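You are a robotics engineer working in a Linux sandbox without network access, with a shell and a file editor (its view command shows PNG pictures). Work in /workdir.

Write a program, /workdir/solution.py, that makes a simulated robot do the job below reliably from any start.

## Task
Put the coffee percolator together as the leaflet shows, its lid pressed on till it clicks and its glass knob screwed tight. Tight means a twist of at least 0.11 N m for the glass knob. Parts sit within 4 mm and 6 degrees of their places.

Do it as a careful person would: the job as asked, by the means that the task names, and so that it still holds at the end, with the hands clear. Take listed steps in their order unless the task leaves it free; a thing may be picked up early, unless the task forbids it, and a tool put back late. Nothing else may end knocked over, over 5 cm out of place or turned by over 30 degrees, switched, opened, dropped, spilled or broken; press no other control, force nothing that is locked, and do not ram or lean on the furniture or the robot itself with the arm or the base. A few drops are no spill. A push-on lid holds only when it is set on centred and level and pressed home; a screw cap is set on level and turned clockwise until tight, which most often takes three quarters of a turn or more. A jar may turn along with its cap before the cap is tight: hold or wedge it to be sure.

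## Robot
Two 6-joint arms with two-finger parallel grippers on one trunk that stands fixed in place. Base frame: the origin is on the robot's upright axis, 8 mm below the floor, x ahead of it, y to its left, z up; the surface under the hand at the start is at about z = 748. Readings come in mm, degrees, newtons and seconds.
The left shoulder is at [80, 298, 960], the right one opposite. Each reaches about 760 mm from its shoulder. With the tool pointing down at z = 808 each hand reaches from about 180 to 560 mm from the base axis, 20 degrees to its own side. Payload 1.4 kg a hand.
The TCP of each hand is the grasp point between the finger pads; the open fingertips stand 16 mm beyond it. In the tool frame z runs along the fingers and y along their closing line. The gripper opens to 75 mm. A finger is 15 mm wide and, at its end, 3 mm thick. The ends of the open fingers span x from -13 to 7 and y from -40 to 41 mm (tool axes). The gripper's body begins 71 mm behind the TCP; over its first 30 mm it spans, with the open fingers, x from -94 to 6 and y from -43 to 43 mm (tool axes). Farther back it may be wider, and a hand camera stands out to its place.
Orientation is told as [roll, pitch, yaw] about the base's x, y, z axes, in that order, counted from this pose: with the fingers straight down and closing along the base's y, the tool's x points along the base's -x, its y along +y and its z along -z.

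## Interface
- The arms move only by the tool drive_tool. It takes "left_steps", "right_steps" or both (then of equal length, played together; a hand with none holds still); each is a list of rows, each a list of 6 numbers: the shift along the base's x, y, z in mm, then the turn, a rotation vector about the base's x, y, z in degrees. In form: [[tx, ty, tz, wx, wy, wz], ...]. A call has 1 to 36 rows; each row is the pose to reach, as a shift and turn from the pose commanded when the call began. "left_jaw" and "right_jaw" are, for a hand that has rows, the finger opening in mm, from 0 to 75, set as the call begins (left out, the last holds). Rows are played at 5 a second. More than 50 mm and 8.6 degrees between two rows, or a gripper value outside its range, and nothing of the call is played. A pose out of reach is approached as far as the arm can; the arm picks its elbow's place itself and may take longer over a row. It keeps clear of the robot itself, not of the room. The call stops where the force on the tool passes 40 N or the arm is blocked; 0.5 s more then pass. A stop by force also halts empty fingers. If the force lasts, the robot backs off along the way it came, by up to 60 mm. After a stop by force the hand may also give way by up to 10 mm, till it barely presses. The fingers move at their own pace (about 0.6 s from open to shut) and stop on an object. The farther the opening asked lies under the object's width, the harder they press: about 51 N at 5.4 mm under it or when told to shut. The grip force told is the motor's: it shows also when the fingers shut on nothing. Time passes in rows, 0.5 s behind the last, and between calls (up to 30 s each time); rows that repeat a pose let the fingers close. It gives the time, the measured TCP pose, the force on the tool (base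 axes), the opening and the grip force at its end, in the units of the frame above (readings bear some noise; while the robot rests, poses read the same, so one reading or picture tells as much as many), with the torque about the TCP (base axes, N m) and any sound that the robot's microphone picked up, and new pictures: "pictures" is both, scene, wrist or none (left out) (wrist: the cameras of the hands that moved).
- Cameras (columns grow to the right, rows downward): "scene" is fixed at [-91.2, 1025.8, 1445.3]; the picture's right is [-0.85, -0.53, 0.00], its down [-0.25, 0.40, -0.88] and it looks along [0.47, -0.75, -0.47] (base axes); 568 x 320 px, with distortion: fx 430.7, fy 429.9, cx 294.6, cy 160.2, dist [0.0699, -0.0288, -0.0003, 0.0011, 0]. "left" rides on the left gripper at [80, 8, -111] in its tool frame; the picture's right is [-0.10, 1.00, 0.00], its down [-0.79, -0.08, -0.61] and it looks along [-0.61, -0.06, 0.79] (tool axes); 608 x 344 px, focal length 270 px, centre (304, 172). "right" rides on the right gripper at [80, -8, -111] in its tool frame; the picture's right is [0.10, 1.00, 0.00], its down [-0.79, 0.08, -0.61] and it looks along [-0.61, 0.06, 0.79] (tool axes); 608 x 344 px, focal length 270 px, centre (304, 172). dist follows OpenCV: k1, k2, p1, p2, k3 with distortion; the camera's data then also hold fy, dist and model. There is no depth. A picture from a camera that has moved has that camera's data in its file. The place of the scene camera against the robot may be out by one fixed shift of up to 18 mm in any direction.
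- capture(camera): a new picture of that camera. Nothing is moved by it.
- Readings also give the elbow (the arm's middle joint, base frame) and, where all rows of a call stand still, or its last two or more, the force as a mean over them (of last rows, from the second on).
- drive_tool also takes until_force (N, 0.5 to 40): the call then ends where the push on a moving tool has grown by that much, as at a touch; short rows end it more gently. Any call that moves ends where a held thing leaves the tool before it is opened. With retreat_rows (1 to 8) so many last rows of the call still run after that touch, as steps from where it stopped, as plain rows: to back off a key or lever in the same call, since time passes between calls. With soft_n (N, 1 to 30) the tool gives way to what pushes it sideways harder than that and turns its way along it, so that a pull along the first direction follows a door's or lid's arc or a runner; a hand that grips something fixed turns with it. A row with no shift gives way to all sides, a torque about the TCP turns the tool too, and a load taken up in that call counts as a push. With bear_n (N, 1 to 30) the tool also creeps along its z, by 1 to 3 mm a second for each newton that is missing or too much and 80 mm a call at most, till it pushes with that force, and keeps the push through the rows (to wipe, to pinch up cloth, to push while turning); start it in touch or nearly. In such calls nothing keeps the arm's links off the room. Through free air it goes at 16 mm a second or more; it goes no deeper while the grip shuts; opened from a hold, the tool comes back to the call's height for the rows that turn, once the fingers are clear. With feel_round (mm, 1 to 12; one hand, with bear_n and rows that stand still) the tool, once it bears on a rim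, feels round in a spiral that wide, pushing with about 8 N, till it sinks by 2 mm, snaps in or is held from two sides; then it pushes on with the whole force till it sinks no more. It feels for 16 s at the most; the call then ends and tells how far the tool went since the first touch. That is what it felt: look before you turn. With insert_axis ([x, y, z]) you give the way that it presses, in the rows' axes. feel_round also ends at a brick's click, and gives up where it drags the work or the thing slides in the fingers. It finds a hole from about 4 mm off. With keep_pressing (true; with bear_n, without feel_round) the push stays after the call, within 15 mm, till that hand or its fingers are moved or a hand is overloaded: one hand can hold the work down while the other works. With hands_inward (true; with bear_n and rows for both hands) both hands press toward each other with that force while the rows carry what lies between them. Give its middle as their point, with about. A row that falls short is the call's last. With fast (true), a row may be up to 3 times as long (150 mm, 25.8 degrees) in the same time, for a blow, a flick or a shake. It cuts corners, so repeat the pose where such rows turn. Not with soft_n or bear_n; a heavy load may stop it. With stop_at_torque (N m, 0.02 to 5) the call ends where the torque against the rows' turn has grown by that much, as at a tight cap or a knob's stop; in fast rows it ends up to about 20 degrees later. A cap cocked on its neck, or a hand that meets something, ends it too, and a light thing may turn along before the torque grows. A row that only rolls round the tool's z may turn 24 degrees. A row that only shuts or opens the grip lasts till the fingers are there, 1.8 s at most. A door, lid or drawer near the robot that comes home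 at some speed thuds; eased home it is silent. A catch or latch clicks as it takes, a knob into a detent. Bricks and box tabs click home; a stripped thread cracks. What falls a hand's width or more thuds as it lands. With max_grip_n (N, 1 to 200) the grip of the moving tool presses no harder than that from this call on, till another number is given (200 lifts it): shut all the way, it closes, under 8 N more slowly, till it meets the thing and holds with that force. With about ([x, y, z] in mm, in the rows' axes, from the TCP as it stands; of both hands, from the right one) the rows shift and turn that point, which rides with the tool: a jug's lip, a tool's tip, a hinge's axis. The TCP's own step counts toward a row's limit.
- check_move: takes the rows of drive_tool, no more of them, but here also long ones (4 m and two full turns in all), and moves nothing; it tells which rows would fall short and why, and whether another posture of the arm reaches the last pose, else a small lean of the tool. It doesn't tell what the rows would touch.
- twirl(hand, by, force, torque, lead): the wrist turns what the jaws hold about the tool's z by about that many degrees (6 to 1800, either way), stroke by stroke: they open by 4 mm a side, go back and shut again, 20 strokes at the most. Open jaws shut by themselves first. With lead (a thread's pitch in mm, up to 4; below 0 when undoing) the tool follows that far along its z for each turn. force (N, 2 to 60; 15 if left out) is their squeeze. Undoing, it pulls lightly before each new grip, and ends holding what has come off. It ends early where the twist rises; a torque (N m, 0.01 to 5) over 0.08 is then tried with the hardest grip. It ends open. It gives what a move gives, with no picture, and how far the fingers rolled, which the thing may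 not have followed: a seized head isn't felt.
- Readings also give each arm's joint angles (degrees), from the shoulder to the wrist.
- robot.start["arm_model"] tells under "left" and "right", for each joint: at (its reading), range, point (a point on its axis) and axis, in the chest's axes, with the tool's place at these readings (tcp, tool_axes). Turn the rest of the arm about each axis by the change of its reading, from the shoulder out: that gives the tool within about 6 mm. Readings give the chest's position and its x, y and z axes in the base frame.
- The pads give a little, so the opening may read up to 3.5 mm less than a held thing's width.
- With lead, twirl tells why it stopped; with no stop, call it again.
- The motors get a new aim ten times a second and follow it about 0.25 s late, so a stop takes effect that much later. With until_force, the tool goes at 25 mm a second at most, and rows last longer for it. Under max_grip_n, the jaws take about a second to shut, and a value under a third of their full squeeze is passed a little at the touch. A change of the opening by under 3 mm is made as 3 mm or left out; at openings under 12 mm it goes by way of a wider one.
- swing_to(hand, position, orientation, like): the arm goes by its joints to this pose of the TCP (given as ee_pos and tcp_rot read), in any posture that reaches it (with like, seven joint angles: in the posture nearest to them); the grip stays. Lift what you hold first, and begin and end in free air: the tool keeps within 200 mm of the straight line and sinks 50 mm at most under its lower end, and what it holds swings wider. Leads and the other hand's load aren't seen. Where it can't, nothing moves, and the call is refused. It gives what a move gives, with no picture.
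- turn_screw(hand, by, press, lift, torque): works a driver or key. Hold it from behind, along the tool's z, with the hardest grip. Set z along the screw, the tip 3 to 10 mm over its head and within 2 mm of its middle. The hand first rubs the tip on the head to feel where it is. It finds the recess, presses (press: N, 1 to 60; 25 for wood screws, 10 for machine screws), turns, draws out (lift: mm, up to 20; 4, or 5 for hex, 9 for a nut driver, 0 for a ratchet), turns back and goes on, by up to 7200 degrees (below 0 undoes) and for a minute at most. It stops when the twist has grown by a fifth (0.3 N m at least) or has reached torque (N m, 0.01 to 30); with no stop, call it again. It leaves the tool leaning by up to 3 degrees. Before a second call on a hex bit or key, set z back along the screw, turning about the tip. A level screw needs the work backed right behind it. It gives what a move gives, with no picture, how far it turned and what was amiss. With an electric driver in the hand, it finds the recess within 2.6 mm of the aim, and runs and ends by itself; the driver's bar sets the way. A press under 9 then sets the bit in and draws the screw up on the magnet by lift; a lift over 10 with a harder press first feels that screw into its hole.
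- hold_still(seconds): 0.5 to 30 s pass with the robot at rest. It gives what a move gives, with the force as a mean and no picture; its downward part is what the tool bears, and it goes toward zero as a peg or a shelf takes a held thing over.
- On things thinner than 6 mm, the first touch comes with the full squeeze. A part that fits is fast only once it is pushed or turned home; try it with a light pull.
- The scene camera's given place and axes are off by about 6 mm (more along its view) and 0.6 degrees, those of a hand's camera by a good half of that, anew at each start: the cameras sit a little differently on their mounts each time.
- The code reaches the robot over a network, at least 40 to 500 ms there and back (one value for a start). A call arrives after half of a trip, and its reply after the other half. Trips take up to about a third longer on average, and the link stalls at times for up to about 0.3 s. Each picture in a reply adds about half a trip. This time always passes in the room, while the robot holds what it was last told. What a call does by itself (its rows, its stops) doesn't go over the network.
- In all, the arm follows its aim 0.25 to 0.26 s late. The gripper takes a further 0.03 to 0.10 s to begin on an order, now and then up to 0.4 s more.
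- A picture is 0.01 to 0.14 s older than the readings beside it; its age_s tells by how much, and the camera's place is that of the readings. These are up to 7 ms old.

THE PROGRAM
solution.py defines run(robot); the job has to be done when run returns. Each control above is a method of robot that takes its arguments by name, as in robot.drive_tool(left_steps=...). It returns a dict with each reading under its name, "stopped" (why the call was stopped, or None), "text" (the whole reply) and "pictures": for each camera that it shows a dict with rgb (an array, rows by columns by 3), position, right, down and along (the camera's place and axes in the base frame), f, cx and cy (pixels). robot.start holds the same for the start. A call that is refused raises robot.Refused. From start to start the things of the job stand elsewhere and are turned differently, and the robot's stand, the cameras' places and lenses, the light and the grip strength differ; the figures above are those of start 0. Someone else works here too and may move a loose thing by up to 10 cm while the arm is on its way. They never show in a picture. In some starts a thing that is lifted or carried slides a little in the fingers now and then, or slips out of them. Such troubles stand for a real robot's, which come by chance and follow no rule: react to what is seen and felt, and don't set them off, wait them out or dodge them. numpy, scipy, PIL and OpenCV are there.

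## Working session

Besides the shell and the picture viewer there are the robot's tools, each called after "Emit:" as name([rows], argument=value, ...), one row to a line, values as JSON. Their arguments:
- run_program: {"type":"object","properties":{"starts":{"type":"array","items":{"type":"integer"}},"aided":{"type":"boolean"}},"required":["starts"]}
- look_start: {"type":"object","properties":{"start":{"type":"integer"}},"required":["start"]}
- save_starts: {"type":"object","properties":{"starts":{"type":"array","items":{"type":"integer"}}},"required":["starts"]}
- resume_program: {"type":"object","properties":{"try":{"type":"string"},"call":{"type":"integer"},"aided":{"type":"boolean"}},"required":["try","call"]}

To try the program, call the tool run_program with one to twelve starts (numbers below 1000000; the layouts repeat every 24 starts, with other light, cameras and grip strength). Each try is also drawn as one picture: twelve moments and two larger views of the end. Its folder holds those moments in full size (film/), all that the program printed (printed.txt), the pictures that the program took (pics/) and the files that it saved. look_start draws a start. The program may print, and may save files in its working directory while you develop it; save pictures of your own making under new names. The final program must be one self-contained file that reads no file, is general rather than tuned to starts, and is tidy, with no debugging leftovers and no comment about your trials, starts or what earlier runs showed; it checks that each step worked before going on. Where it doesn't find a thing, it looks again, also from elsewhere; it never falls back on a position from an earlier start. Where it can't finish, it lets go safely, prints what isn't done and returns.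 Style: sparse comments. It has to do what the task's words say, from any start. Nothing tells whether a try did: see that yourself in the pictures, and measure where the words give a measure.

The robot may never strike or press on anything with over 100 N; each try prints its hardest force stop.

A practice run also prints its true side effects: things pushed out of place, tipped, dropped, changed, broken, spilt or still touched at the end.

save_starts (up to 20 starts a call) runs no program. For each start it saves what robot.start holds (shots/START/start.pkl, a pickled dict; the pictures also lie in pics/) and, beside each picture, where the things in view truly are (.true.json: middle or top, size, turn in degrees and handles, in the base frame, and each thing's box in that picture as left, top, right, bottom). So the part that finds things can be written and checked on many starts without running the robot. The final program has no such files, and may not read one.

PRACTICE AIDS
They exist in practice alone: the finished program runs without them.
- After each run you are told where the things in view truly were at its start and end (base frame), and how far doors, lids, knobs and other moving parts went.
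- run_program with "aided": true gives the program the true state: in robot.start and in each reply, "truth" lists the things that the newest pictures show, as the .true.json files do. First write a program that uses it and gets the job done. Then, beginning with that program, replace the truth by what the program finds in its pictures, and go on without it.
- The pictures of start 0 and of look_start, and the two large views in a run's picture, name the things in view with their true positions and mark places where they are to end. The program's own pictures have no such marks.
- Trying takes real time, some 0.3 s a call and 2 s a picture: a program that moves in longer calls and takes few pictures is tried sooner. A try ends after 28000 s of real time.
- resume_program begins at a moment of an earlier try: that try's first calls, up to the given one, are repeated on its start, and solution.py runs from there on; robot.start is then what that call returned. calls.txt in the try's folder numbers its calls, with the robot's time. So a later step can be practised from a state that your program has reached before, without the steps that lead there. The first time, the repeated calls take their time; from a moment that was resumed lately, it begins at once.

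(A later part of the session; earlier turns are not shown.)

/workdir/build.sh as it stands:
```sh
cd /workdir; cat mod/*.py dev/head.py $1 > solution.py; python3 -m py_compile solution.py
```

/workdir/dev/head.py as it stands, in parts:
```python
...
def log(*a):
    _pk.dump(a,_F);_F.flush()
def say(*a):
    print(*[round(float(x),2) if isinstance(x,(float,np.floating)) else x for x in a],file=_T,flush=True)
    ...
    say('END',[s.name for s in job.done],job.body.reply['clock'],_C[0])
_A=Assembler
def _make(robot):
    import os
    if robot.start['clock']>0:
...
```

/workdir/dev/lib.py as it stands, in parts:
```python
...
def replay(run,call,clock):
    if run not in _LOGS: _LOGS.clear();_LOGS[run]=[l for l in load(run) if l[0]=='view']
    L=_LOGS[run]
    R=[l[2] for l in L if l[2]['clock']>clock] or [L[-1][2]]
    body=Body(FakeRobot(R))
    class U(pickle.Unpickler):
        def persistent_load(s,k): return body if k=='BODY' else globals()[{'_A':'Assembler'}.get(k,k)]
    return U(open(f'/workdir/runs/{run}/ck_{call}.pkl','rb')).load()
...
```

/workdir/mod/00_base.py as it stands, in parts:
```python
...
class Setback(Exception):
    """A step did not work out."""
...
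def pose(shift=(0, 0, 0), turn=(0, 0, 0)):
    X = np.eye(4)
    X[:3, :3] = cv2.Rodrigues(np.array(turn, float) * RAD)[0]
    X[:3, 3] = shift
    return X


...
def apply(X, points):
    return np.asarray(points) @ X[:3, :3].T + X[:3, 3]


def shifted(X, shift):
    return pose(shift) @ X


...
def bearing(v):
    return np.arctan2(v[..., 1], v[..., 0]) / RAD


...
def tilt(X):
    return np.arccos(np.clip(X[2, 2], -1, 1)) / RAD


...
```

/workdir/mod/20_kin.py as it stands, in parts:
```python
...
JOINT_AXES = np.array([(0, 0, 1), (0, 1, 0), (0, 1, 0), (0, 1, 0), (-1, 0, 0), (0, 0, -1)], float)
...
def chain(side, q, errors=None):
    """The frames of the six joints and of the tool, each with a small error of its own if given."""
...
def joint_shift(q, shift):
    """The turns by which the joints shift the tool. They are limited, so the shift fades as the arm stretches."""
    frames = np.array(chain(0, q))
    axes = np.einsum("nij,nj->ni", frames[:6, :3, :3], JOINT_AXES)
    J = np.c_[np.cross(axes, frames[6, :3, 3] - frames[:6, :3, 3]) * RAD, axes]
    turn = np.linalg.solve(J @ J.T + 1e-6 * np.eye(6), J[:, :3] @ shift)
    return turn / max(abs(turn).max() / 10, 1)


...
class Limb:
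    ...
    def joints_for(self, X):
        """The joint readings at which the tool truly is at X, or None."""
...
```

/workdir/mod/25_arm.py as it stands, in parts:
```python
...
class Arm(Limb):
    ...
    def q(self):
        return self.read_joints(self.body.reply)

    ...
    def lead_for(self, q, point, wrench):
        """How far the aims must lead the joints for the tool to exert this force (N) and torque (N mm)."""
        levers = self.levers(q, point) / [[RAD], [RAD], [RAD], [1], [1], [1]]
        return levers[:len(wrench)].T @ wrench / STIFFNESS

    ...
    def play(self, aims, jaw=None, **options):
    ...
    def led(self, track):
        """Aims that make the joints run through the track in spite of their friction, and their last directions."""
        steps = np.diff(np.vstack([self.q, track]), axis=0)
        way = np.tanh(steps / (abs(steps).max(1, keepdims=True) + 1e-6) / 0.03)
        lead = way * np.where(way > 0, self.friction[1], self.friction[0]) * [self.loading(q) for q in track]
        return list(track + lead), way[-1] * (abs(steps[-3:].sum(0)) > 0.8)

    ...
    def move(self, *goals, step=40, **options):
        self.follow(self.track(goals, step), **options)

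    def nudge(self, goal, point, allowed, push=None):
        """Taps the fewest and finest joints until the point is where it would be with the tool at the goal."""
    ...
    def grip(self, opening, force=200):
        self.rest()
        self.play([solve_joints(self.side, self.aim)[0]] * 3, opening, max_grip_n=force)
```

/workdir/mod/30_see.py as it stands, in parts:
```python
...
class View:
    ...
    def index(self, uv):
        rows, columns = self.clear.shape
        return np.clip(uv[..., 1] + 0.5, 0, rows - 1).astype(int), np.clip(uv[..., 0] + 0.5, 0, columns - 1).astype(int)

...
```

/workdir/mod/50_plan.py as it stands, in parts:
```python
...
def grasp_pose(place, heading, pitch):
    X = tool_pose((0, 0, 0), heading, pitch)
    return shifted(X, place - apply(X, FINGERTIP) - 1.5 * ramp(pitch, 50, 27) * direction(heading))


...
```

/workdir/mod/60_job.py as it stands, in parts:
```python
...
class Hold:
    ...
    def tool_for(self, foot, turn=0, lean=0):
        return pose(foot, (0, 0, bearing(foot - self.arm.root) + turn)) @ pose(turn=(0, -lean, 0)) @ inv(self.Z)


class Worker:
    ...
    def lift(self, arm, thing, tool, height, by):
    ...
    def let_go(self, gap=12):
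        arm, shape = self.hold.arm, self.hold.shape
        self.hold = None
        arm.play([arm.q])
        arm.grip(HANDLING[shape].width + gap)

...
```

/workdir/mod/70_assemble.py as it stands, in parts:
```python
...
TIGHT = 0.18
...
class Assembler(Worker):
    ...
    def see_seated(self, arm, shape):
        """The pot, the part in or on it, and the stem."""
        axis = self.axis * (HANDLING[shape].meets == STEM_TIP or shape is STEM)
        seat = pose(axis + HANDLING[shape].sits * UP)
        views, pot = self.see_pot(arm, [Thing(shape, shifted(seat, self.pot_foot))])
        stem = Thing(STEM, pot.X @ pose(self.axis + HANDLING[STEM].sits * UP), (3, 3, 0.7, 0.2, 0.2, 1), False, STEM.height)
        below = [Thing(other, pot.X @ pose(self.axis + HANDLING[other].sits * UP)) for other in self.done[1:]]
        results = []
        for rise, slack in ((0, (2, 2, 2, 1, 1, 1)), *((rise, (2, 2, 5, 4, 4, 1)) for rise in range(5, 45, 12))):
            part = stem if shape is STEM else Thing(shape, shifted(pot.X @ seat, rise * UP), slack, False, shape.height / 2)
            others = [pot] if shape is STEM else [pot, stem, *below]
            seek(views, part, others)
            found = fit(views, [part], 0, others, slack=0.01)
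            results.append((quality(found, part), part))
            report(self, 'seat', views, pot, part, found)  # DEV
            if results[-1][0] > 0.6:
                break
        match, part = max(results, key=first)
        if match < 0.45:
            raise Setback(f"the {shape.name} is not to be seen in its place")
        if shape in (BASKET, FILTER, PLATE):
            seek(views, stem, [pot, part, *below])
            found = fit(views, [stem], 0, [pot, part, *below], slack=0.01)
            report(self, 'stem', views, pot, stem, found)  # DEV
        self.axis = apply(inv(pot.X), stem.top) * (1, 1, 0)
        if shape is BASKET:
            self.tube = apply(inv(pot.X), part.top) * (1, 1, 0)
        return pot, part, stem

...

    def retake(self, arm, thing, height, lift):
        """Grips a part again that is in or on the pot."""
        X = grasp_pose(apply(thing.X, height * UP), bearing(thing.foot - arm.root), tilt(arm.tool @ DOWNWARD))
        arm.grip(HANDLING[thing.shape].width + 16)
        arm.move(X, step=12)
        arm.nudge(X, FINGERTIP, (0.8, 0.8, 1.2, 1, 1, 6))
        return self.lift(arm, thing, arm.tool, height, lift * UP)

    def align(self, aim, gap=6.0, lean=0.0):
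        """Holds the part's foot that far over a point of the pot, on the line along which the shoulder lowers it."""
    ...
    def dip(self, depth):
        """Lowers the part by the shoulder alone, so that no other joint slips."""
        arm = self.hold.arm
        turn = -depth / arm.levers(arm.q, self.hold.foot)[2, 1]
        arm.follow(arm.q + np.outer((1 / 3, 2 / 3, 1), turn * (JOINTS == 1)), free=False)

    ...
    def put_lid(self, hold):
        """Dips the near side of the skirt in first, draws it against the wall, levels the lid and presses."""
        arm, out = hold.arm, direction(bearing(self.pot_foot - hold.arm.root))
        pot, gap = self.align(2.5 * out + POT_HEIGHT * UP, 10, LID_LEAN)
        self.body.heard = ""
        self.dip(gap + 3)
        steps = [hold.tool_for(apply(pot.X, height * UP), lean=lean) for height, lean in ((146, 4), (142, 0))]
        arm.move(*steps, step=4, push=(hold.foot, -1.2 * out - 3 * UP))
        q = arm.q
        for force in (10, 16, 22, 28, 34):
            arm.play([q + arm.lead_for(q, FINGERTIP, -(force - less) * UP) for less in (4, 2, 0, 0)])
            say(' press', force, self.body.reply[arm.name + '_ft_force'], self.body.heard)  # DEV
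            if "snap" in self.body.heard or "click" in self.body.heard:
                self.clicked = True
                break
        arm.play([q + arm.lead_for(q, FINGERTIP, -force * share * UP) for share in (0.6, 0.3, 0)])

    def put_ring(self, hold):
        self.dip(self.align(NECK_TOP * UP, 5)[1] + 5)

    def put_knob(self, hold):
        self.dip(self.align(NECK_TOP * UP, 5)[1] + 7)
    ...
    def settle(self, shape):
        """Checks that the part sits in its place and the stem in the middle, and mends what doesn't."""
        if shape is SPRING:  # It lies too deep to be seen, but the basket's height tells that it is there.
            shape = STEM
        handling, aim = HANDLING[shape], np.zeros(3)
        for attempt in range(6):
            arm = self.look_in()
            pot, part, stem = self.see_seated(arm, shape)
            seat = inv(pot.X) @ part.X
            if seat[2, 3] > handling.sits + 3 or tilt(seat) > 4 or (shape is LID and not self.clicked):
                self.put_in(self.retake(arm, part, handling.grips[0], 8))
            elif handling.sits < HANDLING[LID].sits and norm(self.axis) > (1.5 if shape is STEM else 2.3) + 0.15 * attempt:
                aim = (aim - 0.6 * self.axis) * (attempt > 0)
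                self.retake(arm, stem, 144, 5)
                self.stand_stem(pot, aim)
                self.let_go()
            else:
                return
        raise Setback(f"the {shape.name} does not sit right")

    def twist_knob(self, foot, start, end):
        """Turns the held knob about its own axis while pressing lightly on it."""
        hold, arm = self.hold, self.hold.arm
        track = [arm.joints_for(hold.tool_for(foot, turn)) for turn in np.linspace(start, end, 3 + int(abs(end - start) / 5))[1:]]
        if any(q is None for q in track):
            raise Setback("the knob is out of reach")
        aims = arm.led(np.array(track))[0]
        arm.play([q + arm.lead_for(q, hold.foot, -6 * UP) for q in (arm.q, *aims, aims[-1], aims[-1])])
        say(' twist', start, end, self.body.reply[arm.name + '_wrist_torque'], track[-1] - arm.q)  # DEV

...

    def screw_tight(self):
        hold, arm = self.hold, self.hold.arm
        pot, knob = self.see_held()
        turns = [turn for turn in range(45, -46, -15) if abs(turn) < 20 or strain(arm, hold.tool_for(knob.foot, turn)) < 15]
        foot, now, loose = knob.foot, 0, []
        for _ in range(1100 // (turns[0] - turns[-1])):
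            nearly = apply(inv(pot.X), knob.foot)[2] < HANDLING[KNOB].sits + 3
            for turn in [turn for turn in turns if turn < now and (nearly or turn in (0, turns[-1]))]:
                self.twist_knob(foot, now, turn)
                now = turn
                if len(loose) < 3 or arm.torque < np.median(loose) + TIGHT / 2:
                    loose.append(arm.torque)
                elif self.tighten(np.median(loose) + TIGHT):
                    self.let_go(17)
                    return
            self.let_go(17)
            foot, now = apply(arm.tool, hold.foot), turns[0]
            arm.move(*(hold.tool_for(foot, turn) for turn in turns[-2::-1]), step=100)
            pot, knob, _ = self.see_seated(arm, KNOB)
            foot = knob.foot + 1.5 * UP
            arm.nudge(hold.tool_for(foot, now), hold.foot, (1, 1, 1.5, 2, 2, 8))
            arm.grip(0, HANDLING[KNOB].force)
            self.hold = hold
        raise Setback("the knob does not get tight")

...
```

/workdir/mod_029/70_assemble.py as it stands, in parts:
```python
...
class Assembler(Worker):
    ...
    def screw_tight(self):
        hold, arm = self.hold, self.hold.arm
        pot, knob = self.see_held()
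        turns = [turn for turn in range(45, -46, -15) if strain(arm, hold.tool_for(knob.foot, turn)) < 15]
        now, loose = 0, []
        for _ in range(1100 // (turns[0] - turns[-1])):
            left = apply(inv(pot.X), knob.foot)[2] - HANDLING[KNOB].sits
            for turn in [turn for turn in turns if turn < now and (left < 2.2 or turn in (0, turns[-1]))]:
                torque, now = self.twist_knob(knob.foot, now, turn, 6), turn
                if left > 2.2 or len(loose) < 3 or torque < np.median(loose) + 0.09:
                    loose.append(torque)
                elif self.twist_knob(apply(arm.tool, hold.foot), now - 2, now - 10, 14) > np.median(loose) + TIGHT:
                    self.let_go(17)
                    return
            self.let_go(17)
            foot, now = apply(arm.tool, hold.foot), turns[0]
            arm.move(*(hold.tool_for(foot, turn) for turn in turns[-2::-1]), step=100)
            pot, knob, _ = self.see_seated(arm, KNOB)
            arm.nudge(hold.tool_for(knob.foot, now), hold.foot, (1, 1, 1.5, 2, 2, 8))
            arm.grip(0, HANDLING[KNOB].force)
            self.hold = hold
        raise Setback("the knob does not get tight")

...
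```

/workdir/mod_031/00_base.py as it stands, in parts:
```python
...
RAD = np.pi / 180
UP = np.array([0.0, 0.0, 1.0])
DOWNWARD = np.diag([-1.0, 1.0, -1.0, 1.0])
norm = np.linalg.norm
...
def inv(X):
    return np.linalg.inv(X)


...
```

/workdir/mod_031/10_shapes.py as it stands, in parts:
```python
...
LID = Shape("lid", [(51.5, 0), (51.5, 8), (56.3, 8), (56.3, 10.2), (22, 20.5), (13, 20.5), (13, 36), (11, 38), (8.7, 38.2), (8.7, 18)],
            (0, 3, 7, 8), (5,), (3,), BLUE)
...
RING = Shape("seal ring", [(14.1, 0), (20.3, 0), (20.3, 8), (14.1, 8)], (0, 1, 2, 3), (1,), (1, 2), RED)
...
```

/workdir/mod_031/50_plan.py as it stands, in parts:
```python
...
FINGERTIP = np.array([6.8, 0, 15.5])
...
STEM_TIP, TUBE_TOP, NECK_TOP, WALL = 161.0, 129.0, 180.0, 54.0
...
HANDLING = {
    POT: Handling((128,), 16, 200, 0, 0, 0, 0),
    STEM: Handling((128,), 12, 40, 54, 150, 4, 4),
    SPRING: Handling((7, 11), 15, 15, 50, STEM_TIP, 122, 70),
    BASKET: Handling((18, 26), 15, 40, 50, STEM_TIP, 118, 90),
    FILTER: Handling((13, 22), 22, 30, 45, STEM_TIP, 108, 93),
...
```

```bash
cd /workdir && cat > dev/a.py <<'EOF'
from dev.ed import sub
sub('70','''        results = []
        for rise, slack in ((0, (2, 2, 2, 1, 1, 1)), *((rise, (2, 2, 5, 4, 4, 1)) for rise in range(5, 45, 12))):
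''','''        results, lean = [], 250 / shape.radius
        for rise, slack in ((0, (2, 2, 2, 1, 1, 1)), *((rise, (2, 2, 5, lean, lean, 1)) for rise in range(5, 45, 12))):
''')
sub('70','''    def retake(self, arm, thing, height, lift):
        """Grips a part again that is in or on the pot."""
        X = grasp_pose(apply(thing.X, height * UP), bearing(thing.foot - arm.root), tilt(arm.tool @ DOWNWARD))
        arm.grip(HANDLING[thing.shape].width + 16)
        arm.move(X, step=12)
        arm.nudge(X, FINGERTIP, (0.8, 0.8, 1.2, 1, 1, 6))
        return self.lift(arm, thing, arm.tool, height, lift * UP)
''','''    def straddle(self, arm, place, opening):
        X = grasp_pose(place, bearing(place - arm.root), tilt(arm.tool @ DOWNWARD))
        arm.grip(opening)
        arm.move(X, step=12)
        arm.nudge(X, FINGERTIP, (0.8, 0.8, 1.2, 1, 1, 6))

    def retake(self, arm, thing, height, lift):
        """Grips a part again that is in or on the pot."""
        self.straddle(arm, apply(thing.X, height * UP), HANDLING[thing.shape].width + 16)
        return self.lift(arm, thing, arm.tool, height, lift * UP)

    def tamp_ring(self, arm, pot):
        """Pushes a wedged ring down with a fingertip on either side of the neck."""
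        self.straddle(arm, apply(pot.X, (HANDLING[RING].sits + RING.height + 22) * UP), 31)
        arm.move(shifted(arm.tool, -22 * UP), step=5, free=False)
''')
sub('70','''        self.dip(self.align(NECK_TOP * UP, 5)[1] + 5)

''','''        """The ring only passes over the neck once the fingers let it become round."""
        self.dip(self.align(NECK_TOP * UP, 5)[1] + 4)
        hold.arm.grip(HANDLING[RING].width - 0.7)
        self.dip(11)

''')
sub('70','''            if seat[2, 3] > handling.sits + 3 or tilt(seat) > 4 or (shape is LID and not self.clicked):
''','''            amiss = seat[2, 3] > handling.sits + 3 or tilt(seat) > 4 or (shape is LID and not self.clicked)
            if amiss and shape is RING and norm(seat[:2, 3]) < 7:
                self.tamp_ring(arm, pot)
            elif amiss:
''')
sub('dev/head.py','_A=Assembler\n','_A=Assembler\nArm.adrift=False\n')
EOF
python3 -m dev.a; sh build.sh; echo /workdir/runs/031_start64/ck_372.pkl > resume.txt; ls runs/031_start64 | head; sed -n 370,374p runs/031_start64/calls.txt | cut -c1-200
```

```text
calls.txt
ck_156.pkl
ck_161.pkl
ck_171.pkl
ck_190.pkl
ck_195.pkl
ck_208.pkl
ck_243.pkl
ck_248.pkl
ck_263.pkl
370 436.0 s drive_tool
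371 436.8 s drive_tool
372 438.1 s drive_tool
373 440.0 s drive_tool
374 442.6 s drive_tool
```

Emit:
resume_program(try="031_start64", call=372, aided=true)

```text
start 64: the program ran to its end; ended at 1213 s after 475 calls; force stops 0; side effects: none; picture: runs/033_start64/film.png
truly, at the start (base frame, mm): percolator pot middle [624.0, 51.0, 808.0], turned 176.0 degrees; pump stem middle [618.0, 275.0, 812.0], turned -109.0 degrees; stem spring middle [389.0, 126.0, 743.0], turned 143.0 degrees; coffee basket middle [502.0, 200.0, 753.0], turned -180.0 degrees; mesh filter middle [373.0, 220.0, 750.0], turned -37.0 degrees; spreader plate middle [734.0, -159.0, 740.0], turned 110.0 degrees; seal ring middle [417.0, -110.0, 737.0], turned -29.0 degrees; percolator lid middle [544.0, -117.0, 752.0], turned -84.0 degrees; glass knob middle [438.0, 66.0, 749.0], turned -18.0 degrees; rubber grommet middle [502.0, -453.0, 740.0], turned -84.0 degrees; cover thumb nut middle [383.0, 458.0, 739.0], turned -84.0 degrees; rubber grommet middle [507.0, -505.0, 740.0], turned -84.0 degrees; burner thumb nut middle [513.0, -562.0, 739.0], turned -84.0 degrees; panel cover middle [563.0, 421.0, 765.0], turned 6.0 degrees; cover thumb nut middle [375.0, 533.0, 739.0], turned -84.0 degrees; large burner cap middle [585.0, -434.0, 737.0], turned -84.0 degrees
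truly, at the end (base frame, mm): percolator pot middle [603.0, 4.0, 808.0], turned 26.0 degrees; seal ring middle [592.0, 0.0, 899.0], turned 149.0 degrees; percolator lid middle [592.0, -2.0, 894.0], turned 88.0 degrees; glass knob middle [592.0, -2.0, 919.0], turned 165.0 degrees; rubber grommet middle [502.0, -453.0, 740.0], turned -84.0 degrees; panel cover middle [563.0, 421.0, 765.0], turned 6.0 degrees; rubber grommet middle [507.0, -505.0, 740.0], turned -84.0 degrees; burner thumb nut middle [513.0, -562.0, 739.0], turned -84.0 degrees; large burner cap middle [585.0, -434.0, 737.0], turned -84.0 degrees; large flame ring middle [590.0, -523.0, 738.0], turned -84.0 degrees
Setback: the pot is not where it was
Setback: a pose is out of reach
Setback: a pose is out of reach
Setback: a pose is out of reach
Setback: a pose is out of reach
Not fitted: knob
```

```bash
cd /workdir && ./L 033_start64 | cut -c1-130 | head -90
```

```text
== ck 373 seal ring 439.2
== ck 373 settle 439.2
#1#2 seat seal [-0.9 -0.7 165.2] t0.4 [(.33,148 .42,68)] T[-1.1 -0.6 161. ] t20 
#3#4 seat seal [1.4 -0.8 170. ] t19.1 [(.75,186 .49,81)] T[-1.1 -0.6 161. ] t20 
#5#6 seat seal [0.5 -0.5 162. ] t0.7 [(.57,101 .46,47)] T[0.9 -0.6 162. ] t0 
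#7#8 seat seal [0.8 -0.7 161.7] t1.7 [(.59,104 .48,54)] T[0.9 -0.6 162. ] t0 
#9#10 seat seal [1.7 -0.1 165.5] t12.6 [(.49,138 .34,63)] T[0.9 -0.6 162. ] t0 
#11#12 seat seal [1.4 1.8 199.4] t7.3 [(.22,226 .13,81)] T[0.9 -0.6 162. ] t0 
#13#14 seat seal [-1.8 2.6 203.4] t5.8 [(.23,235 .25,65)] T[0.9 -0.6 162. ] t0 
== ck 389 knob 464.8
rearrange? knob 1000.0 14.83
knob left cost 12.5 pitch 52.5 h 3.5 t 464.8
#15 pick [(.71,130)] [1.05 0.86 1.28] [18.73 -40.78 -31.69]
#16 pick [(.7,130 .55,162)] [1.1 0.06 1.4 ] [-0.76 -1.28 -0.2 ]
 grip 39.1 23.7
 stand 6.13 [500. 170. 744.42] 51.36 2
#17 confirm [(.74,130)] [2.79 -1.85 -0.01] ([498.0,168.0,749.0],[733.0,764.0],yaw,32.0,tilt,0)
knob left cost 1.84 pitch 33.0 h 3.5 t 499.1
#18 pick [(.61,138)] [-0.57 -0.63 -1.14] [29.95 -9.29 -46.84]
#19 pick [(.6,140 .6,187)] [-1.84 -0.21 -0.13] [-1.04 0.41 1.17]
 grip 38.9 23.6
== ck 416 over pot 516.1
#20#21 held knob [-2.9 3.1 212.7] t1.3 [(.74,202 .82,112 .71,293 .53,46)] T[-4.1 2.4 214. ] t1 
#22#23 held knob [0.7 -0.1 183. ] t0.4 [(.76,156 .8,112 .78,250 .55,47)] T[-1.1 0.4 183. ] t2 
#24#25 held knob [0.4 -0.2 178.9] t4.0 [(.8,169 .69,109 .78,247 .74,44)] T[0.9 -0.6 177. ] t5 
 twist 0 -45 [0.05,-0.13,0.1] [-0.09 -0.35 0.25 -0.73 0.43 -0.25]
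#26#27 seat knob [-0.2 -0.5 164.7] t0.1 [(.48,170 .26,44)] T[-0.1 0.4 178. ] t0 
#28#29 seat knob [0.9 0.6 177. ] t2.0 [(.7,183 .3,30)] T[-0.1 0.4 178. ] t0 
 twist 45 0 [-0.04,-0.03,0.08] [-0.04 -0.04 -0.37 0.26 0.04 0.36]
 twist 0 -45 [0.06,-0.18,0.09] [0.06 -0.09 -0.51 -0.18 0.02 -0.23]
#30#31 seat knob [2.5 0.6 174.5] t0.6 [(.68,178 .35,27)] T[-0.2 -0.4 177. ] t0 
 twist 45 0 [-0.11,0.01,0.11] [0. -0.16 0.15 -0.33 -0.1 0.34]
 twist 0 -45 [0.06,-0.16,0.05] [0.18 0.06 -0.46 -0.24 0.13 0.18]
#32#33 seat knob [2.2 0.5 174. ] t0.3 [(.76,185 .31,29)] T[-0.2 -0.4 176. ] t0 
 twist 45 0 [0.02,-0.02,0.08] [-0.04 -0.04 -0.39 0.07 -0.14 0.02]
 twist 0 -45 [0.02,-0.32,0.09] [0.14 -0.7 0.75 -1.42 0.19 -0.76]
#34#35 seat knob [1.8 0.4 173.4] t0.6 [(.75,183 .31,27)] T[-0.2 0.6 175. ] t0 
 twist 45 0 [-0.16,0.02,0.06] [-0.11 -0.31 0.24 -0.28 -0.03 0.42]
 twist 0 -45 [0.15,-0.03,0.06] [0.11 -0.01 -0.53 -0.12 0.11 0.13]
#36#37 seat knob [2. 0.5 172.3] t0.7 [(.78,182 .27,27)] T[-0.2 0.6 174. ] t0 
 twist 45 30 [-0.13,-0.13,0.08] [-0.05 -0.12 0.02 -0.2 -0.04 0.19]
 twist 30 15 [-0.02,0.07,0.07] [0.02 0.11 -0.49 0.27 -0.07 0.01]
 twist 15 0 [-0.04,-0.01,0.08] [-0.01 -0.19 -0.02 -0.25 -0.19 -0.16]
 twist 0 -15 [-0.04,-0.14,0.08] [0.09 -0.37 0.19 -0.63 0.01 -0.05]
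 twist -15 -30 [0.12,-0.03,0.13] [0.1 0.18 -1. 0.39 0.01 0.04]
 twist -30 -45 [0.13,-0.06,0.07] [0.14 0.26 -1.12 0.23 0.02 -0.19]
#38#39 seat knob [1.9 0.4 171.3] t0.5 [(.78,184 .28,27)] T[-0.2 -0.4 173. ] t0 
 twist 45 30 [-0.26,-0.04,0.1] [-0.13 0.13 -0.19 -0.02 -0.31 0.7 ]
 twist 30 15 [-0.24,0.01,0.05] [-0.21 -0.02 0.05 -0.29 -0.5 0.61]
 twist 15 0 [-0.13,0.14,0.12] [-0.17 -0.01 -0.11 -0.18 -0.46 0.52]
 twist 0 -15 [-0.15,0.12,0.1] [-0. 0.25 -0.88 0.48 0.04 0.86]
 twist -15 -30 [0.05,0.05,0.06] [-0.01 -0.05 -0.26 -0.3 -0.19 0.32]
 twist -30 -45 [0.11,-0.05,0.02] [0.03 -0.28 0.18 -0.84 -0.05 0.18]
#40#41 seat knob [1.4 0.3 170.6] t1.0 [(.79,181 .3,29)] T[-1.2 -0.4 172. ] t0 
 twist 45 30 [-0.12,-0.13,0.08] [-0.04 0.19 -0.38 0.19 0.12 0.44]
 twist 30 15 [-0.13,0.07,0.09] [-0.04 0.17 -0.39 0.21 0.01 0.31]
 twist 15 0 [-0.07,-0.01,0.09] [-0.11 0.17 -0.59 0.38 -0.33 -0.15]
 twist 0 -15 [-0.12,-0.13,0.07] [-0.02 -0.51 0.64 -0.93 -0.04 0.15]
 twist -15 -30 [0.09,-0.03,0.04] [0.07 -0. -0.35 -0.19 0.22 0.35]
 twist -30 -45 [0.14,-0.09,0.05] [0.08 0.03 -0.42 -0.35 0.2 0.01]
#42#43 seat knob [0.9 0.3 169.6] t0.8 [(.75,183 .33,29)] T[-1.2 0.6 171. ] t0 
 twist 45 30 [-0.1,-0.06,0.08] [-0.16 -0.06 -0.13 0.02 -0.2 0.27]
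 twist 30 15 [-0.08,-0.01,0.09] [-0.08 0.22 -0.78 0.67 -0.03 0.18]
 twist 15 0 [-0.08,0.05,0.05] [-0.07 -0.24 0.03 -0.14 -0.07 0.24]
 twist 0 -15 [-0.04,0.03,0.25] [-0.38 -0.35 -0.18 0.55 0.41 1.01]
 tighten 18 [-0.07,0.15,0.19] [-1.4,0.9,19.2] [-0.27 0.13 0.2 0.17 -0.14 0.23]
 tighten 21 [-0.1,0.03,0.22] [-1.1,1.8,20.4] [-0.25 0.15 0.66 0.22 -0.08 0.24]
 tighten 24 [-0.09,0.04,0.14] [-3.1,2.0,23.9] [-0.32 0.45 0.67 0.33 -0.09 0.39]
 tighten 27 [-0.11,0.01,0.17] [-1.8,2.1,25.6] [-0.29 0.82 0.78 0.27 -0.08 0.15]
 tighten 30 [0.0,-0.02,0.11] [-1.7,0.0,28.0] [-0.36 0.87 0.87 0.23 -0.15 0.37]
 twist -15 -30 [0.0,0.16,0.16] [-0.15 -0.48 -0.17 1.01 0.92 0.85]
 twist -30 -45 [0.04,0.2,0.14] [-0.15 -0.37 -0.35 1.43 0.67 0.87]
#44#45 seat knob [1.2 0.3 169.2] t1.0 [(.71,152 .31,20)] T[-0.9 -0.8 170. ] t0 
 twist 45 30 [-0.14,-0.11,0.21] [-0.19 0.35 -0.76 0.45 0.3 0.96]
 tighten 18 [-0.09,-0.08,0.19] [-3.7,1.0,17.9] [-0.31 0.27 0.22 0.13 0.07 0.46]
 tighten 21 [-0.11,-0.09,0.21] [-2.0,-0.6,20.6] [-0.37 0.33 0.58 0.2 0.14 0.47]
 tighten 24 [-0.13,-0.15,0.2] [-3.3,2.6,21.7] [-0.39 0.51 0.33 0.44 0.24 0.31]
 tighten 27 [-0.09,-0.08,0.17] [-2.2,1.2,23.5] [-0.4 1.02 0.85 0.01 0.29 0.25]
 tighten 30 [-0.03,-0.05,0.19] [-1.9,-0.4,26.5] [-0.39 1.2 0.71 0.16 0.38 0.58]
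 twist 30 15 [0.0,0.12,0.24] [-0.19 0.19 -0.77 0.2 0.82 0.62]
 tighten 18 [-0.14,0.09,0.14] [-2.1,2.6,16.1] [-0.31 0.29 0.15 0.38 0.12 0.27]
 tighten 21 [-0.15,0.06,0.21] [-2.3,1.8,19.2] [-0.3 0.38 0.17 0.5 0.13 0.28]
 tighten 24 [-0.14,0.04,0.25] [-2.1,1.4,22.4] [-0.29 0.35 0.62 0.47 0.26 0.32]
 tighten 27 [-0.21,-0.01,0.23] [0.0,2.1,25.4] [-0.28 0.89 0.78 0.27 0.37 0.38]
 tighten 30 [-0.2,-0.01,0.22] [-3.5,2.4,27.4] [-0.33 0.92 0.96 0.08 0.32 0.2 ]
 twist 15 0 [0.03,0.02,0.22] [-0.4 -0.33 -0.02 0.02 1.01 0.47]
 tighten 18 [-0.17,0.15,0.15] [-0.7,1.6,17.4] [-0.28 0.03 0.63 -0.16 -0.01 0.3 ]
 tighten 21 [-0.08,0.12,0.2] [-4.0,2.4,18.6] [-0.28 0.15 0.54 0.13 -0.02 0.07]
 tighten 24 [-0.16,0.09,0.17] [-3.2,3.5,22.0] [-0.34 0.37 0.89 0.15 0.01 0.08]
 tighten 27 [-0.13,0.12,0.17] [-1.2,0.4,25.8] [-0.33 0.75 1.01 0.16 0.01 0.06]
```

```bash
cd /workdir && cat > dev/a.py <<'EOF'
from dev.lib import *
import re
job=replay('033_start64',416,516.1);hold=job.hold;arm=hold.arm
foot=job.pot_foot+170*UP
A=[];B=[];A2=[];B2=[]
n=0
for line in open('runs/033_start64/log.txt'):
    v=[float(x) for x in re.findall(r'-?\d+\.?\d*',line)]
    if line.startswith(' twist'):
        turn=v[1];q=arm.joints_for(hold.tool_for(foot,turn));q0=arm.joints_for(hold.tool_for(foot,turn+4))
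        way=np.tanh((q-q0)/abs(q-q0).max()/.03);lag=way*np.where(way>0,arm.friction[1],arm.friction[0])+np.array(v[5:])
        A2.append(lag);B2.append(v[4])
    if line.startswith(' tighten'):
        n+=1
        if n>40: break
        lead=arm.lead_for(q,hold.foot,-np.r_[v[0]*UP,450*UP]);lag=lead-np.array(v[7:])
        F=np.array(chain(arm.side,q));ax=np.einsum('nij,nj->ni',F[:6,:3,:3],JOINT_AXES)
        tau=-(np.cross(ax,F[6,:3,3]-F[:6,:3,3])@np.array(v[4:7])/1000+ax@np.array(v[1:4]))
        A.append(lag);B.append(tau)
        if n%5==1: print(turn,lag,tau)
A=np.array(A);B=np.array(B)
print('K',(A*B).sum(0)/(A*A).sum(0)/RAD)
for j in range(6): print(j,np.polyfit(A[:,j]*RAD,B[:,j],1),A[:,j].mean(),B[:,j].mean(),B[:,j].std())
EOF
python3 -m dev.a
```

```text
-15.0 [-0.09  6.64  4.23  6.14 -0.03  2.01] [-0.22  9.8   6.01  1.18 -0.28  0.28]
30.0 [-0.05  6.49  4.09  5.53  3.86  1.78] [0.38 9.27 5.22 0.69 0.37 0.17]
15.0 [-0.05  6.48  4.29  5.99  2.55  1.97] [-0.75  8.24  4.73  0.69  0.33  0.13]
0.0 [-0.08  6.74  3.85  6.75  1.3   1.94] [-0.69  8.94  5.58  1.21  0.04  0.22]
-15.0 [-0.1   6.54  4.4   5.96 -0.13  1.98] [-0.37  9.47  5.99  1.3  -0.22  0.28]
30.0 [0.02 6.68 3.69 5.9  3.84 1.85] [-0.55  9.22  5.4   0.87  0.65  0.16]
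15.0 [-0.05  6.45  4.3   6.19  2.61  1.92] [-0.26  9.85  6.37  1.56  0.21  0.28]
0.0 [-0.07  6.94  3.32  7.17  1.3   1.94] [-0.11  8.81  4.84  0.53 -0.05  0.23]
K [321.64  78.37  79.02   9.9    7.18   6.25]
0 [260.36  -0.1 ] -0.05203486400679611 -0.33648756548037834 0.4364152384106892
1 [78.95 -0.09] 8.534093349571071 11.671582294095007 1.8670935887776823
2 [76.36  0.25] 5.14041914194963 7.096833438104523 1.295438135782723
3 [11.56 -0.25] 8.222396202814258 1.4112025072898653 0.46708577477136903
4 [ 9.53 -0.16] 2.038477496043334 0.17855555118432828 0.3450259142270948
5 [3.92 0.08] 2.0145280263033287 0.22020812078297367 0.048596332576760284
```

```bash
cd /workdir && cat > dev/a.py <<'EOF'
from dev.ed import sub
sub('25','[80, 80, 80, 15, 10, 10]','[80, 80, 80, 11, 10, 10]')
sub('70','''        for force in (18, 21, 24, 27, 30):
            q[5] = arm.q[5]
            arm.play([q + arm.lead_for(q, hold.foot, -np.r_[force * UP, torque * UP]) for torque in (100, 150, 300, 450, 450, 450)])
''','''        for force in (18, 21, 24, 27, 30):
            q[5] = arm.q[5]
            arm.play([q + arm.lead_for(q, hold.foot, -force * np.r_[UP, lever * UP]) for lever in (6, 12, 22, 32, 32, 32)])
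''')
sub('70','TIGHT = 0.18','TIGHT = 0.2')
EOF
python3 -m dev.a; sh build.sh; echo /workdir/runs/031_start64/ck_350.pkl > resume.txt
```

```text
(no output)
```

Emit:
resume_program(try="031_start64", call=350, aided=true)

```text
start 64: the program ran to its end; ended at 712 s after 187 calls; force stops 0; side effects: none; picture: runs/034_start64/film.png
truly, at the start (base frame, mm): percolator pot middle [624.0, 51.0, 808.0], turned 176.0 degrees; pump stem middle [618.0, 275.0, 812.0], turned -109.0 degrees; stem spring middle [389.0, 126.0, 743.0], turned 143.0 degrees; coffee basket middle [502.0, 200.0, 753.0], turned -180.0 degrees; mesh filter middle [373.0, 220.0, 750.0], turned -37.0 degrees; spreader plate middle [734.0, -159.0, 740.0], turned 110.0 degrees; seal ring middle [417.0, -110.0, 737.0], turned -29.0 degrees; percolator lid middle [544.0, -117.0, 752.0], turned -84.0 degrees; glass knob middle [438.0, 66.0, 749.0], turned -18.0 degrees; rubber grommet middle [502.0, -453.0, 740.0], turned -84.0 degrees; cover thumb nut middle [383.0, 458.0, 739.0], turned -84.0 degrees; rubber grommet middle [507.0, -505.0, 740.0], turned -84.0 degrees; burner thumb nut middle [513.0, -562.0, 739.0], turned -84.0 degrees; panel cover middle [563.0, 421.0, 765.0], turned 6.0 degrees; cover thumb nut middle [375.0, 533.0, 739.0], turned -84.0 degrees; large burner cap middle [585.0, -434.0, 737.0], turned -84.0 degrees
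truly, at the end (base frame, mm): percolator pot middle [513.0, 18.0, 808.0], turned -164.0 degrees; seal ring middle [524.0, 21.0, 899.0], turned -31.0 degrees; percolator lid middle [525.0, 21.0, 894.0], turned -83.0 degrees; glass knob middle [525.0, 21.0, 919.0], turned -35.0 degrees; rubber grommet middle [502.0, -453.0, 740.0], turned -84.0 degrees; panel cover middle [563.0, 421.0, 765.0], turned 6.0 degrees; rubber grommet middle [507.0, -505.0, 740.0], turned -84.0 degrees; burner thumb nut middle [513.0, -562.0, 739.0], turned -84.0 degrees; large burner cap middle [585.0, -434.0, 737.0], turned -84.0 degrees; large flame ring middle [590.0, -523.0, 738.0], turned -84.0 degrees
The percolator is assembled.
```

```bash
cd /workdir && ./L 034_start64 | cut -c1-130 | grep -v "twist [0-9-]* [0-9-]* \[[^]]*,0.0[0-9]*\]" | grep -v "seat knob" | head -50
```

```text
== ck 351 seal ring 421.9
== ck 352 over pot 423.9
#1#2 held seal [-0.7 -4.1 203.6] t1.5 [(.74,222 .46,189 .71,337 .53,62)] T[-2.1 -4.6 204. ] t1 
#3#4 held seal [-0.8 0.3 184.1] t0.9 [(.74,157 .39,191 .69,293 .66,60)] T[-1.1 0.4 183. ] t1 
#5#6 held seal [0.6 -0.1 184.4] t0.6 [(.74,151 .39,192 .7,298 .66,59)] T[-0.1 0.4 183. ] t1 
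== ck 366 settle 436.3
#7#8 seat seal [0.2 -0.4 161.9] t0.5 [(.57,101 .51,48)] T[-0.1 -0.6 162. ] t0 
#9#10 seat seal [0.7 -0.7 161.4] t2.6 [(.57,99 .53,53)] T[-0.1 -0.6 162. ] t0 
#11#12 seat seal [1.4 -0.2 163.4] t8.9 [(.5,131 .4,56)] T[-0.1 -0.6 162. ] t0 
#13#14 seat seal [-0. 3.1 199.9] t9.7 [(.23,227 .18,76)] T[-0.1 -0.6 162. ] t0 
#15#16 seat seal [-0.4 2.6 201.9] t5.3 [(.23,232 .24,72)] T[-0.1 -0.6 162. ] t0 
== ck 373 knob 449.5
rearrange? knob 1000.0 14.32
knob left cost 12.5 pitch 52.5 h 3.5 t 449.5
#17 pick [(.7,130)] [1.21 0.01 1.01] [20.56 -40.27 -28.31]
#18 pick [(.69,130 .59,162)] [1.04 -0.25 1.25] [-1.2 -0.39 0.97]
 grip 39.1 23.4
 stand 5.69 [400. 140. 744.42] 2.81 2
#19 confirm [(.72,130)] [-0.1 -0.6 0.67] ([401.0,139.0,749.0],[733.0,764.0],yaw,-16.0,tilt,0)
knob left cost 1.84 pitch 33.0 h 3.5 t 480.5
#20 pick [(.61,135)] [2.52 0.5 -0.21] [31.54 -10.96 -44.83]
#21 pick [(.61,135 .57,185)] [2.43 0.68 0.07] [0.84 1.41 0.26]
 grip 39.1 23.3
== ck 399 over pot 498.4
#22#23 held knob [-4.1 1.3 212.8] t0.8 [(.75,205 .74,111 .71,295 .56,48)] T[-4.1 0.4 213. ] t1 
#24#25 held knob [0.1 -0.1 185.3] t1.0 [(.78,167 .75,113 .75,260 .49,47)] T[-1.1 -0.6 185. ] t1 
#26#27 held knob [0.3 -0. 177.2] t1.5 [(.77,187 .8,113 .79,245 .63,48)] T[-1.1 -0.6 178. ] t0 
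 twist 45 0 [0.02,-0.12,0.11] [0.08 -0.37 0.16 -0.24 -0.02 -0.09]
 twist 0 -15 [0.01,-0.15,0.1] [0.1 -0.47 0.61 -0.72 0.01 -0.07]
 twist -15 -30 [0.1,-0.11,0.1] [0.2 -0.52 0.82 -1.1 0.14 -0.16]
 twist 45 30 [-0.12,-0.14,0.1] [-0.18 -0.36 0.44 -0.43 -0.13 0.22]
 twist 15 0 [0.04,0.15,0.12] [-0.03 -0.36 0.25 -0.34 -0.02 0.07]
 twist 0 -15 [0.02,-0.08,0.1] [0.02 -0.41 0.23 -0.52 -0.09 -0.12]
 twist 15 0 [0.0,-0.01,0.12] [-0.03 -0.28 0.12 -0.18 -0.18 0.12]
 twist 45 30 [-0.2,-0.11,0.11] [-0.06 0.07 -0.18 0.1 0.14 0.49]
 twist 30 15 [-0.1,-0.07,0.11] [-0.11 -0.07 0.05 -0.12 -0.25 0.19]
 twist 0 -15 [-0.02,0.05,0.27] [-0.17 -0.3 0.09 -0.04 0.44 1.33]
 tighten 18 [-0.16,-0.03,0.24] [-1.6,2.0,16.2] [-0.27 -0.31 1.05 -0.28 0.18 0.75]
 tighten 21 [-0.14,-0.07,0.21] [-3.5,2.0,19.4] [-0.31 0.11 0.49 0.38 0.47 1.3 ]
 tighten 24 [-0.21,-0.11,0.2] [-2.2,0.7,22.5] [-0.33 0.2 1.03 0.28 0.8 1.75]
 tighten 27 [-0.33,0.04,0.25] [-1.2,1.4,24.2] [-0.35 0.89 0.95 0.5 1.14 1.3 ]
 tighten 30 [-0.41,0.09,0.3] [-1.1,3.2,26.8] [-0.35 0.98 0.94 0.61 1.41 1.23]
== ck 530 settle 698.6
END [stem,spring,basket,filter,plate,lid,seal ring,knob] 712.0 537
```

```bash
cd /workdir && cat > dev/a.py <<'EOF'
s=open('/workdir/mod/70_assemble.py').read()
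a=s.index('    def twist_knob(');b=s.index('    def screw_tight')
s=s[:a]+'''    def twist_knob(self, angle, force=6):
        """Turns the held knob clockwise about its own axis while pressing on it. Returns the torque that is read."""
        hold, arm = self.hold, self.hold.arm
        axis = pose(apply(arm.tool, hold.foot))
        turns = np.linspace(0, -angle, 3 + angle // 5)[1:]
        track = [arm.joints_for(axis @ pose(turn=turn * UP) @ inv(axis) @ arm.tool) for turn in turns]
        if any(q is None for q in track):
            raise Setback("the knob is out of reach")
        aims = arm.led(np.array(track))[0]
        q0 = arm.q  # DEV
        arm.play([q + arm.lead_for(q, hold.foot, -force * UP) for q in (arm.q, arm.q, *aims, aims[-1], aims[-1])])
        say(' twist', angle, force, self.body.reply[arm.name + '_wrist_torque'], self.body.reply[arm.name + '_ft_force'], track[-1] - arm.q)  # DEV
        return arm.torque

    def ease_off(self, force):
        arm = self.hold.arm
        arm.play([arm.q + arm.lead_for(arm.q, FINGERTIP, -force * share * UP) for share in (0.6, 0.3, 0)])

    def tighten(self, enough):
        """Twists a little further, bearing down ever harder so that the pot doesn't turn along."""
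        for force in (16, 22, 28):
            torque = self.twist_knob(7, force)
            self.ease_off(force)
            if torque > enough:
                return True
        return False

'''+s[b:]
open('/workdir/mod/70_assemble.py','w').write(s)
from dev.ed import sub
sub('70','''        arm.play([q + arm.lead_for(q, FINGERTIP, -force * share * UP) for share in (0.6, 0.3, 0)])
''','''        self.ease_off(force)
''')
sub('70','''                self.twist_knob(foot, now, turn)
                now = turn
                if len(loose) < 3 or arm.torque < np.median(loose) + TIGHT / 2:
                    loose.append(arm.torque)
                elif self.tighten(np.median(loose) + TIGHT):
                    self.let_go(17)
                    return
''','''                torque, now = self.twist_knob(now - turn), turn
                if len(loose) < 3 or torque < np.median(loose) + TIGHT / 2:
                    loose.append(torque)
                elif self.tighten(np.median(loose) + TIGHT):
                    self.let_go(17)
                    return
                else:
                    break
''')
sub('70','foot, now, loose = knob.foot, 0, []','now, loose = 0, []')
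sub('70','TIGHT = 0.2','TIGHT = 0.18')
EOF
python3 -m dev.a; sh build.sh; sed -n '/def screw_tight/,/def fit_part/p' mod/70_assemble.py
```

```text
    def screw_tight(self):
        hold, arm = self.hold, self.hold.arm
        pot, knob = self.see_held()
        turns = [turn for turn in range(45, -46, -15) if abs(turn) < 20 or strain(arm, hold.tool_for(knob.foot, turn)) < 15]
        now, loose = 0, []
        for _ in range(1100 // (turns[0] - turns[-1])):
            nearly = apply(inv(pot.X), knob.foot)[2] < HANDLING[KNOB].sits + 3
            for turn in [turn for turn in turns if turn < now and (nearly or turn in (0, turns[-1]))]:
                torque, now = self.twist_knob(now - turn), turn
                if len(loose) < 3 or torque < np.median(loose) + TIGHT / 2:
                    loose.append(torque)
                elif self.tighten(np.median(loose) + TIGHT):
                    self.let_go(17)
                    return
                else:
                    break
            self.let_go(17)
            foot, now = apply(arm.tool, hold.foot), turns[0]
            arm.move(*(hold.tool_for(foot, turn) for turn in turns[-2::-1]), step=100)
            pot, knob, _ = self.see_seated(arm, KNOB)
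            foot = knob.foot + 1.5 * UP
            arm.nudge(hold.tool_for(foot, now), hold.foot, (1, 1, 1.5, 2, 2, 8))
            arm.grip(0, HANDLING[KNOB].force)
            self.hold = hold
        raise Setback("the knob does not get tight")

    def fit_part(self, shape):
```

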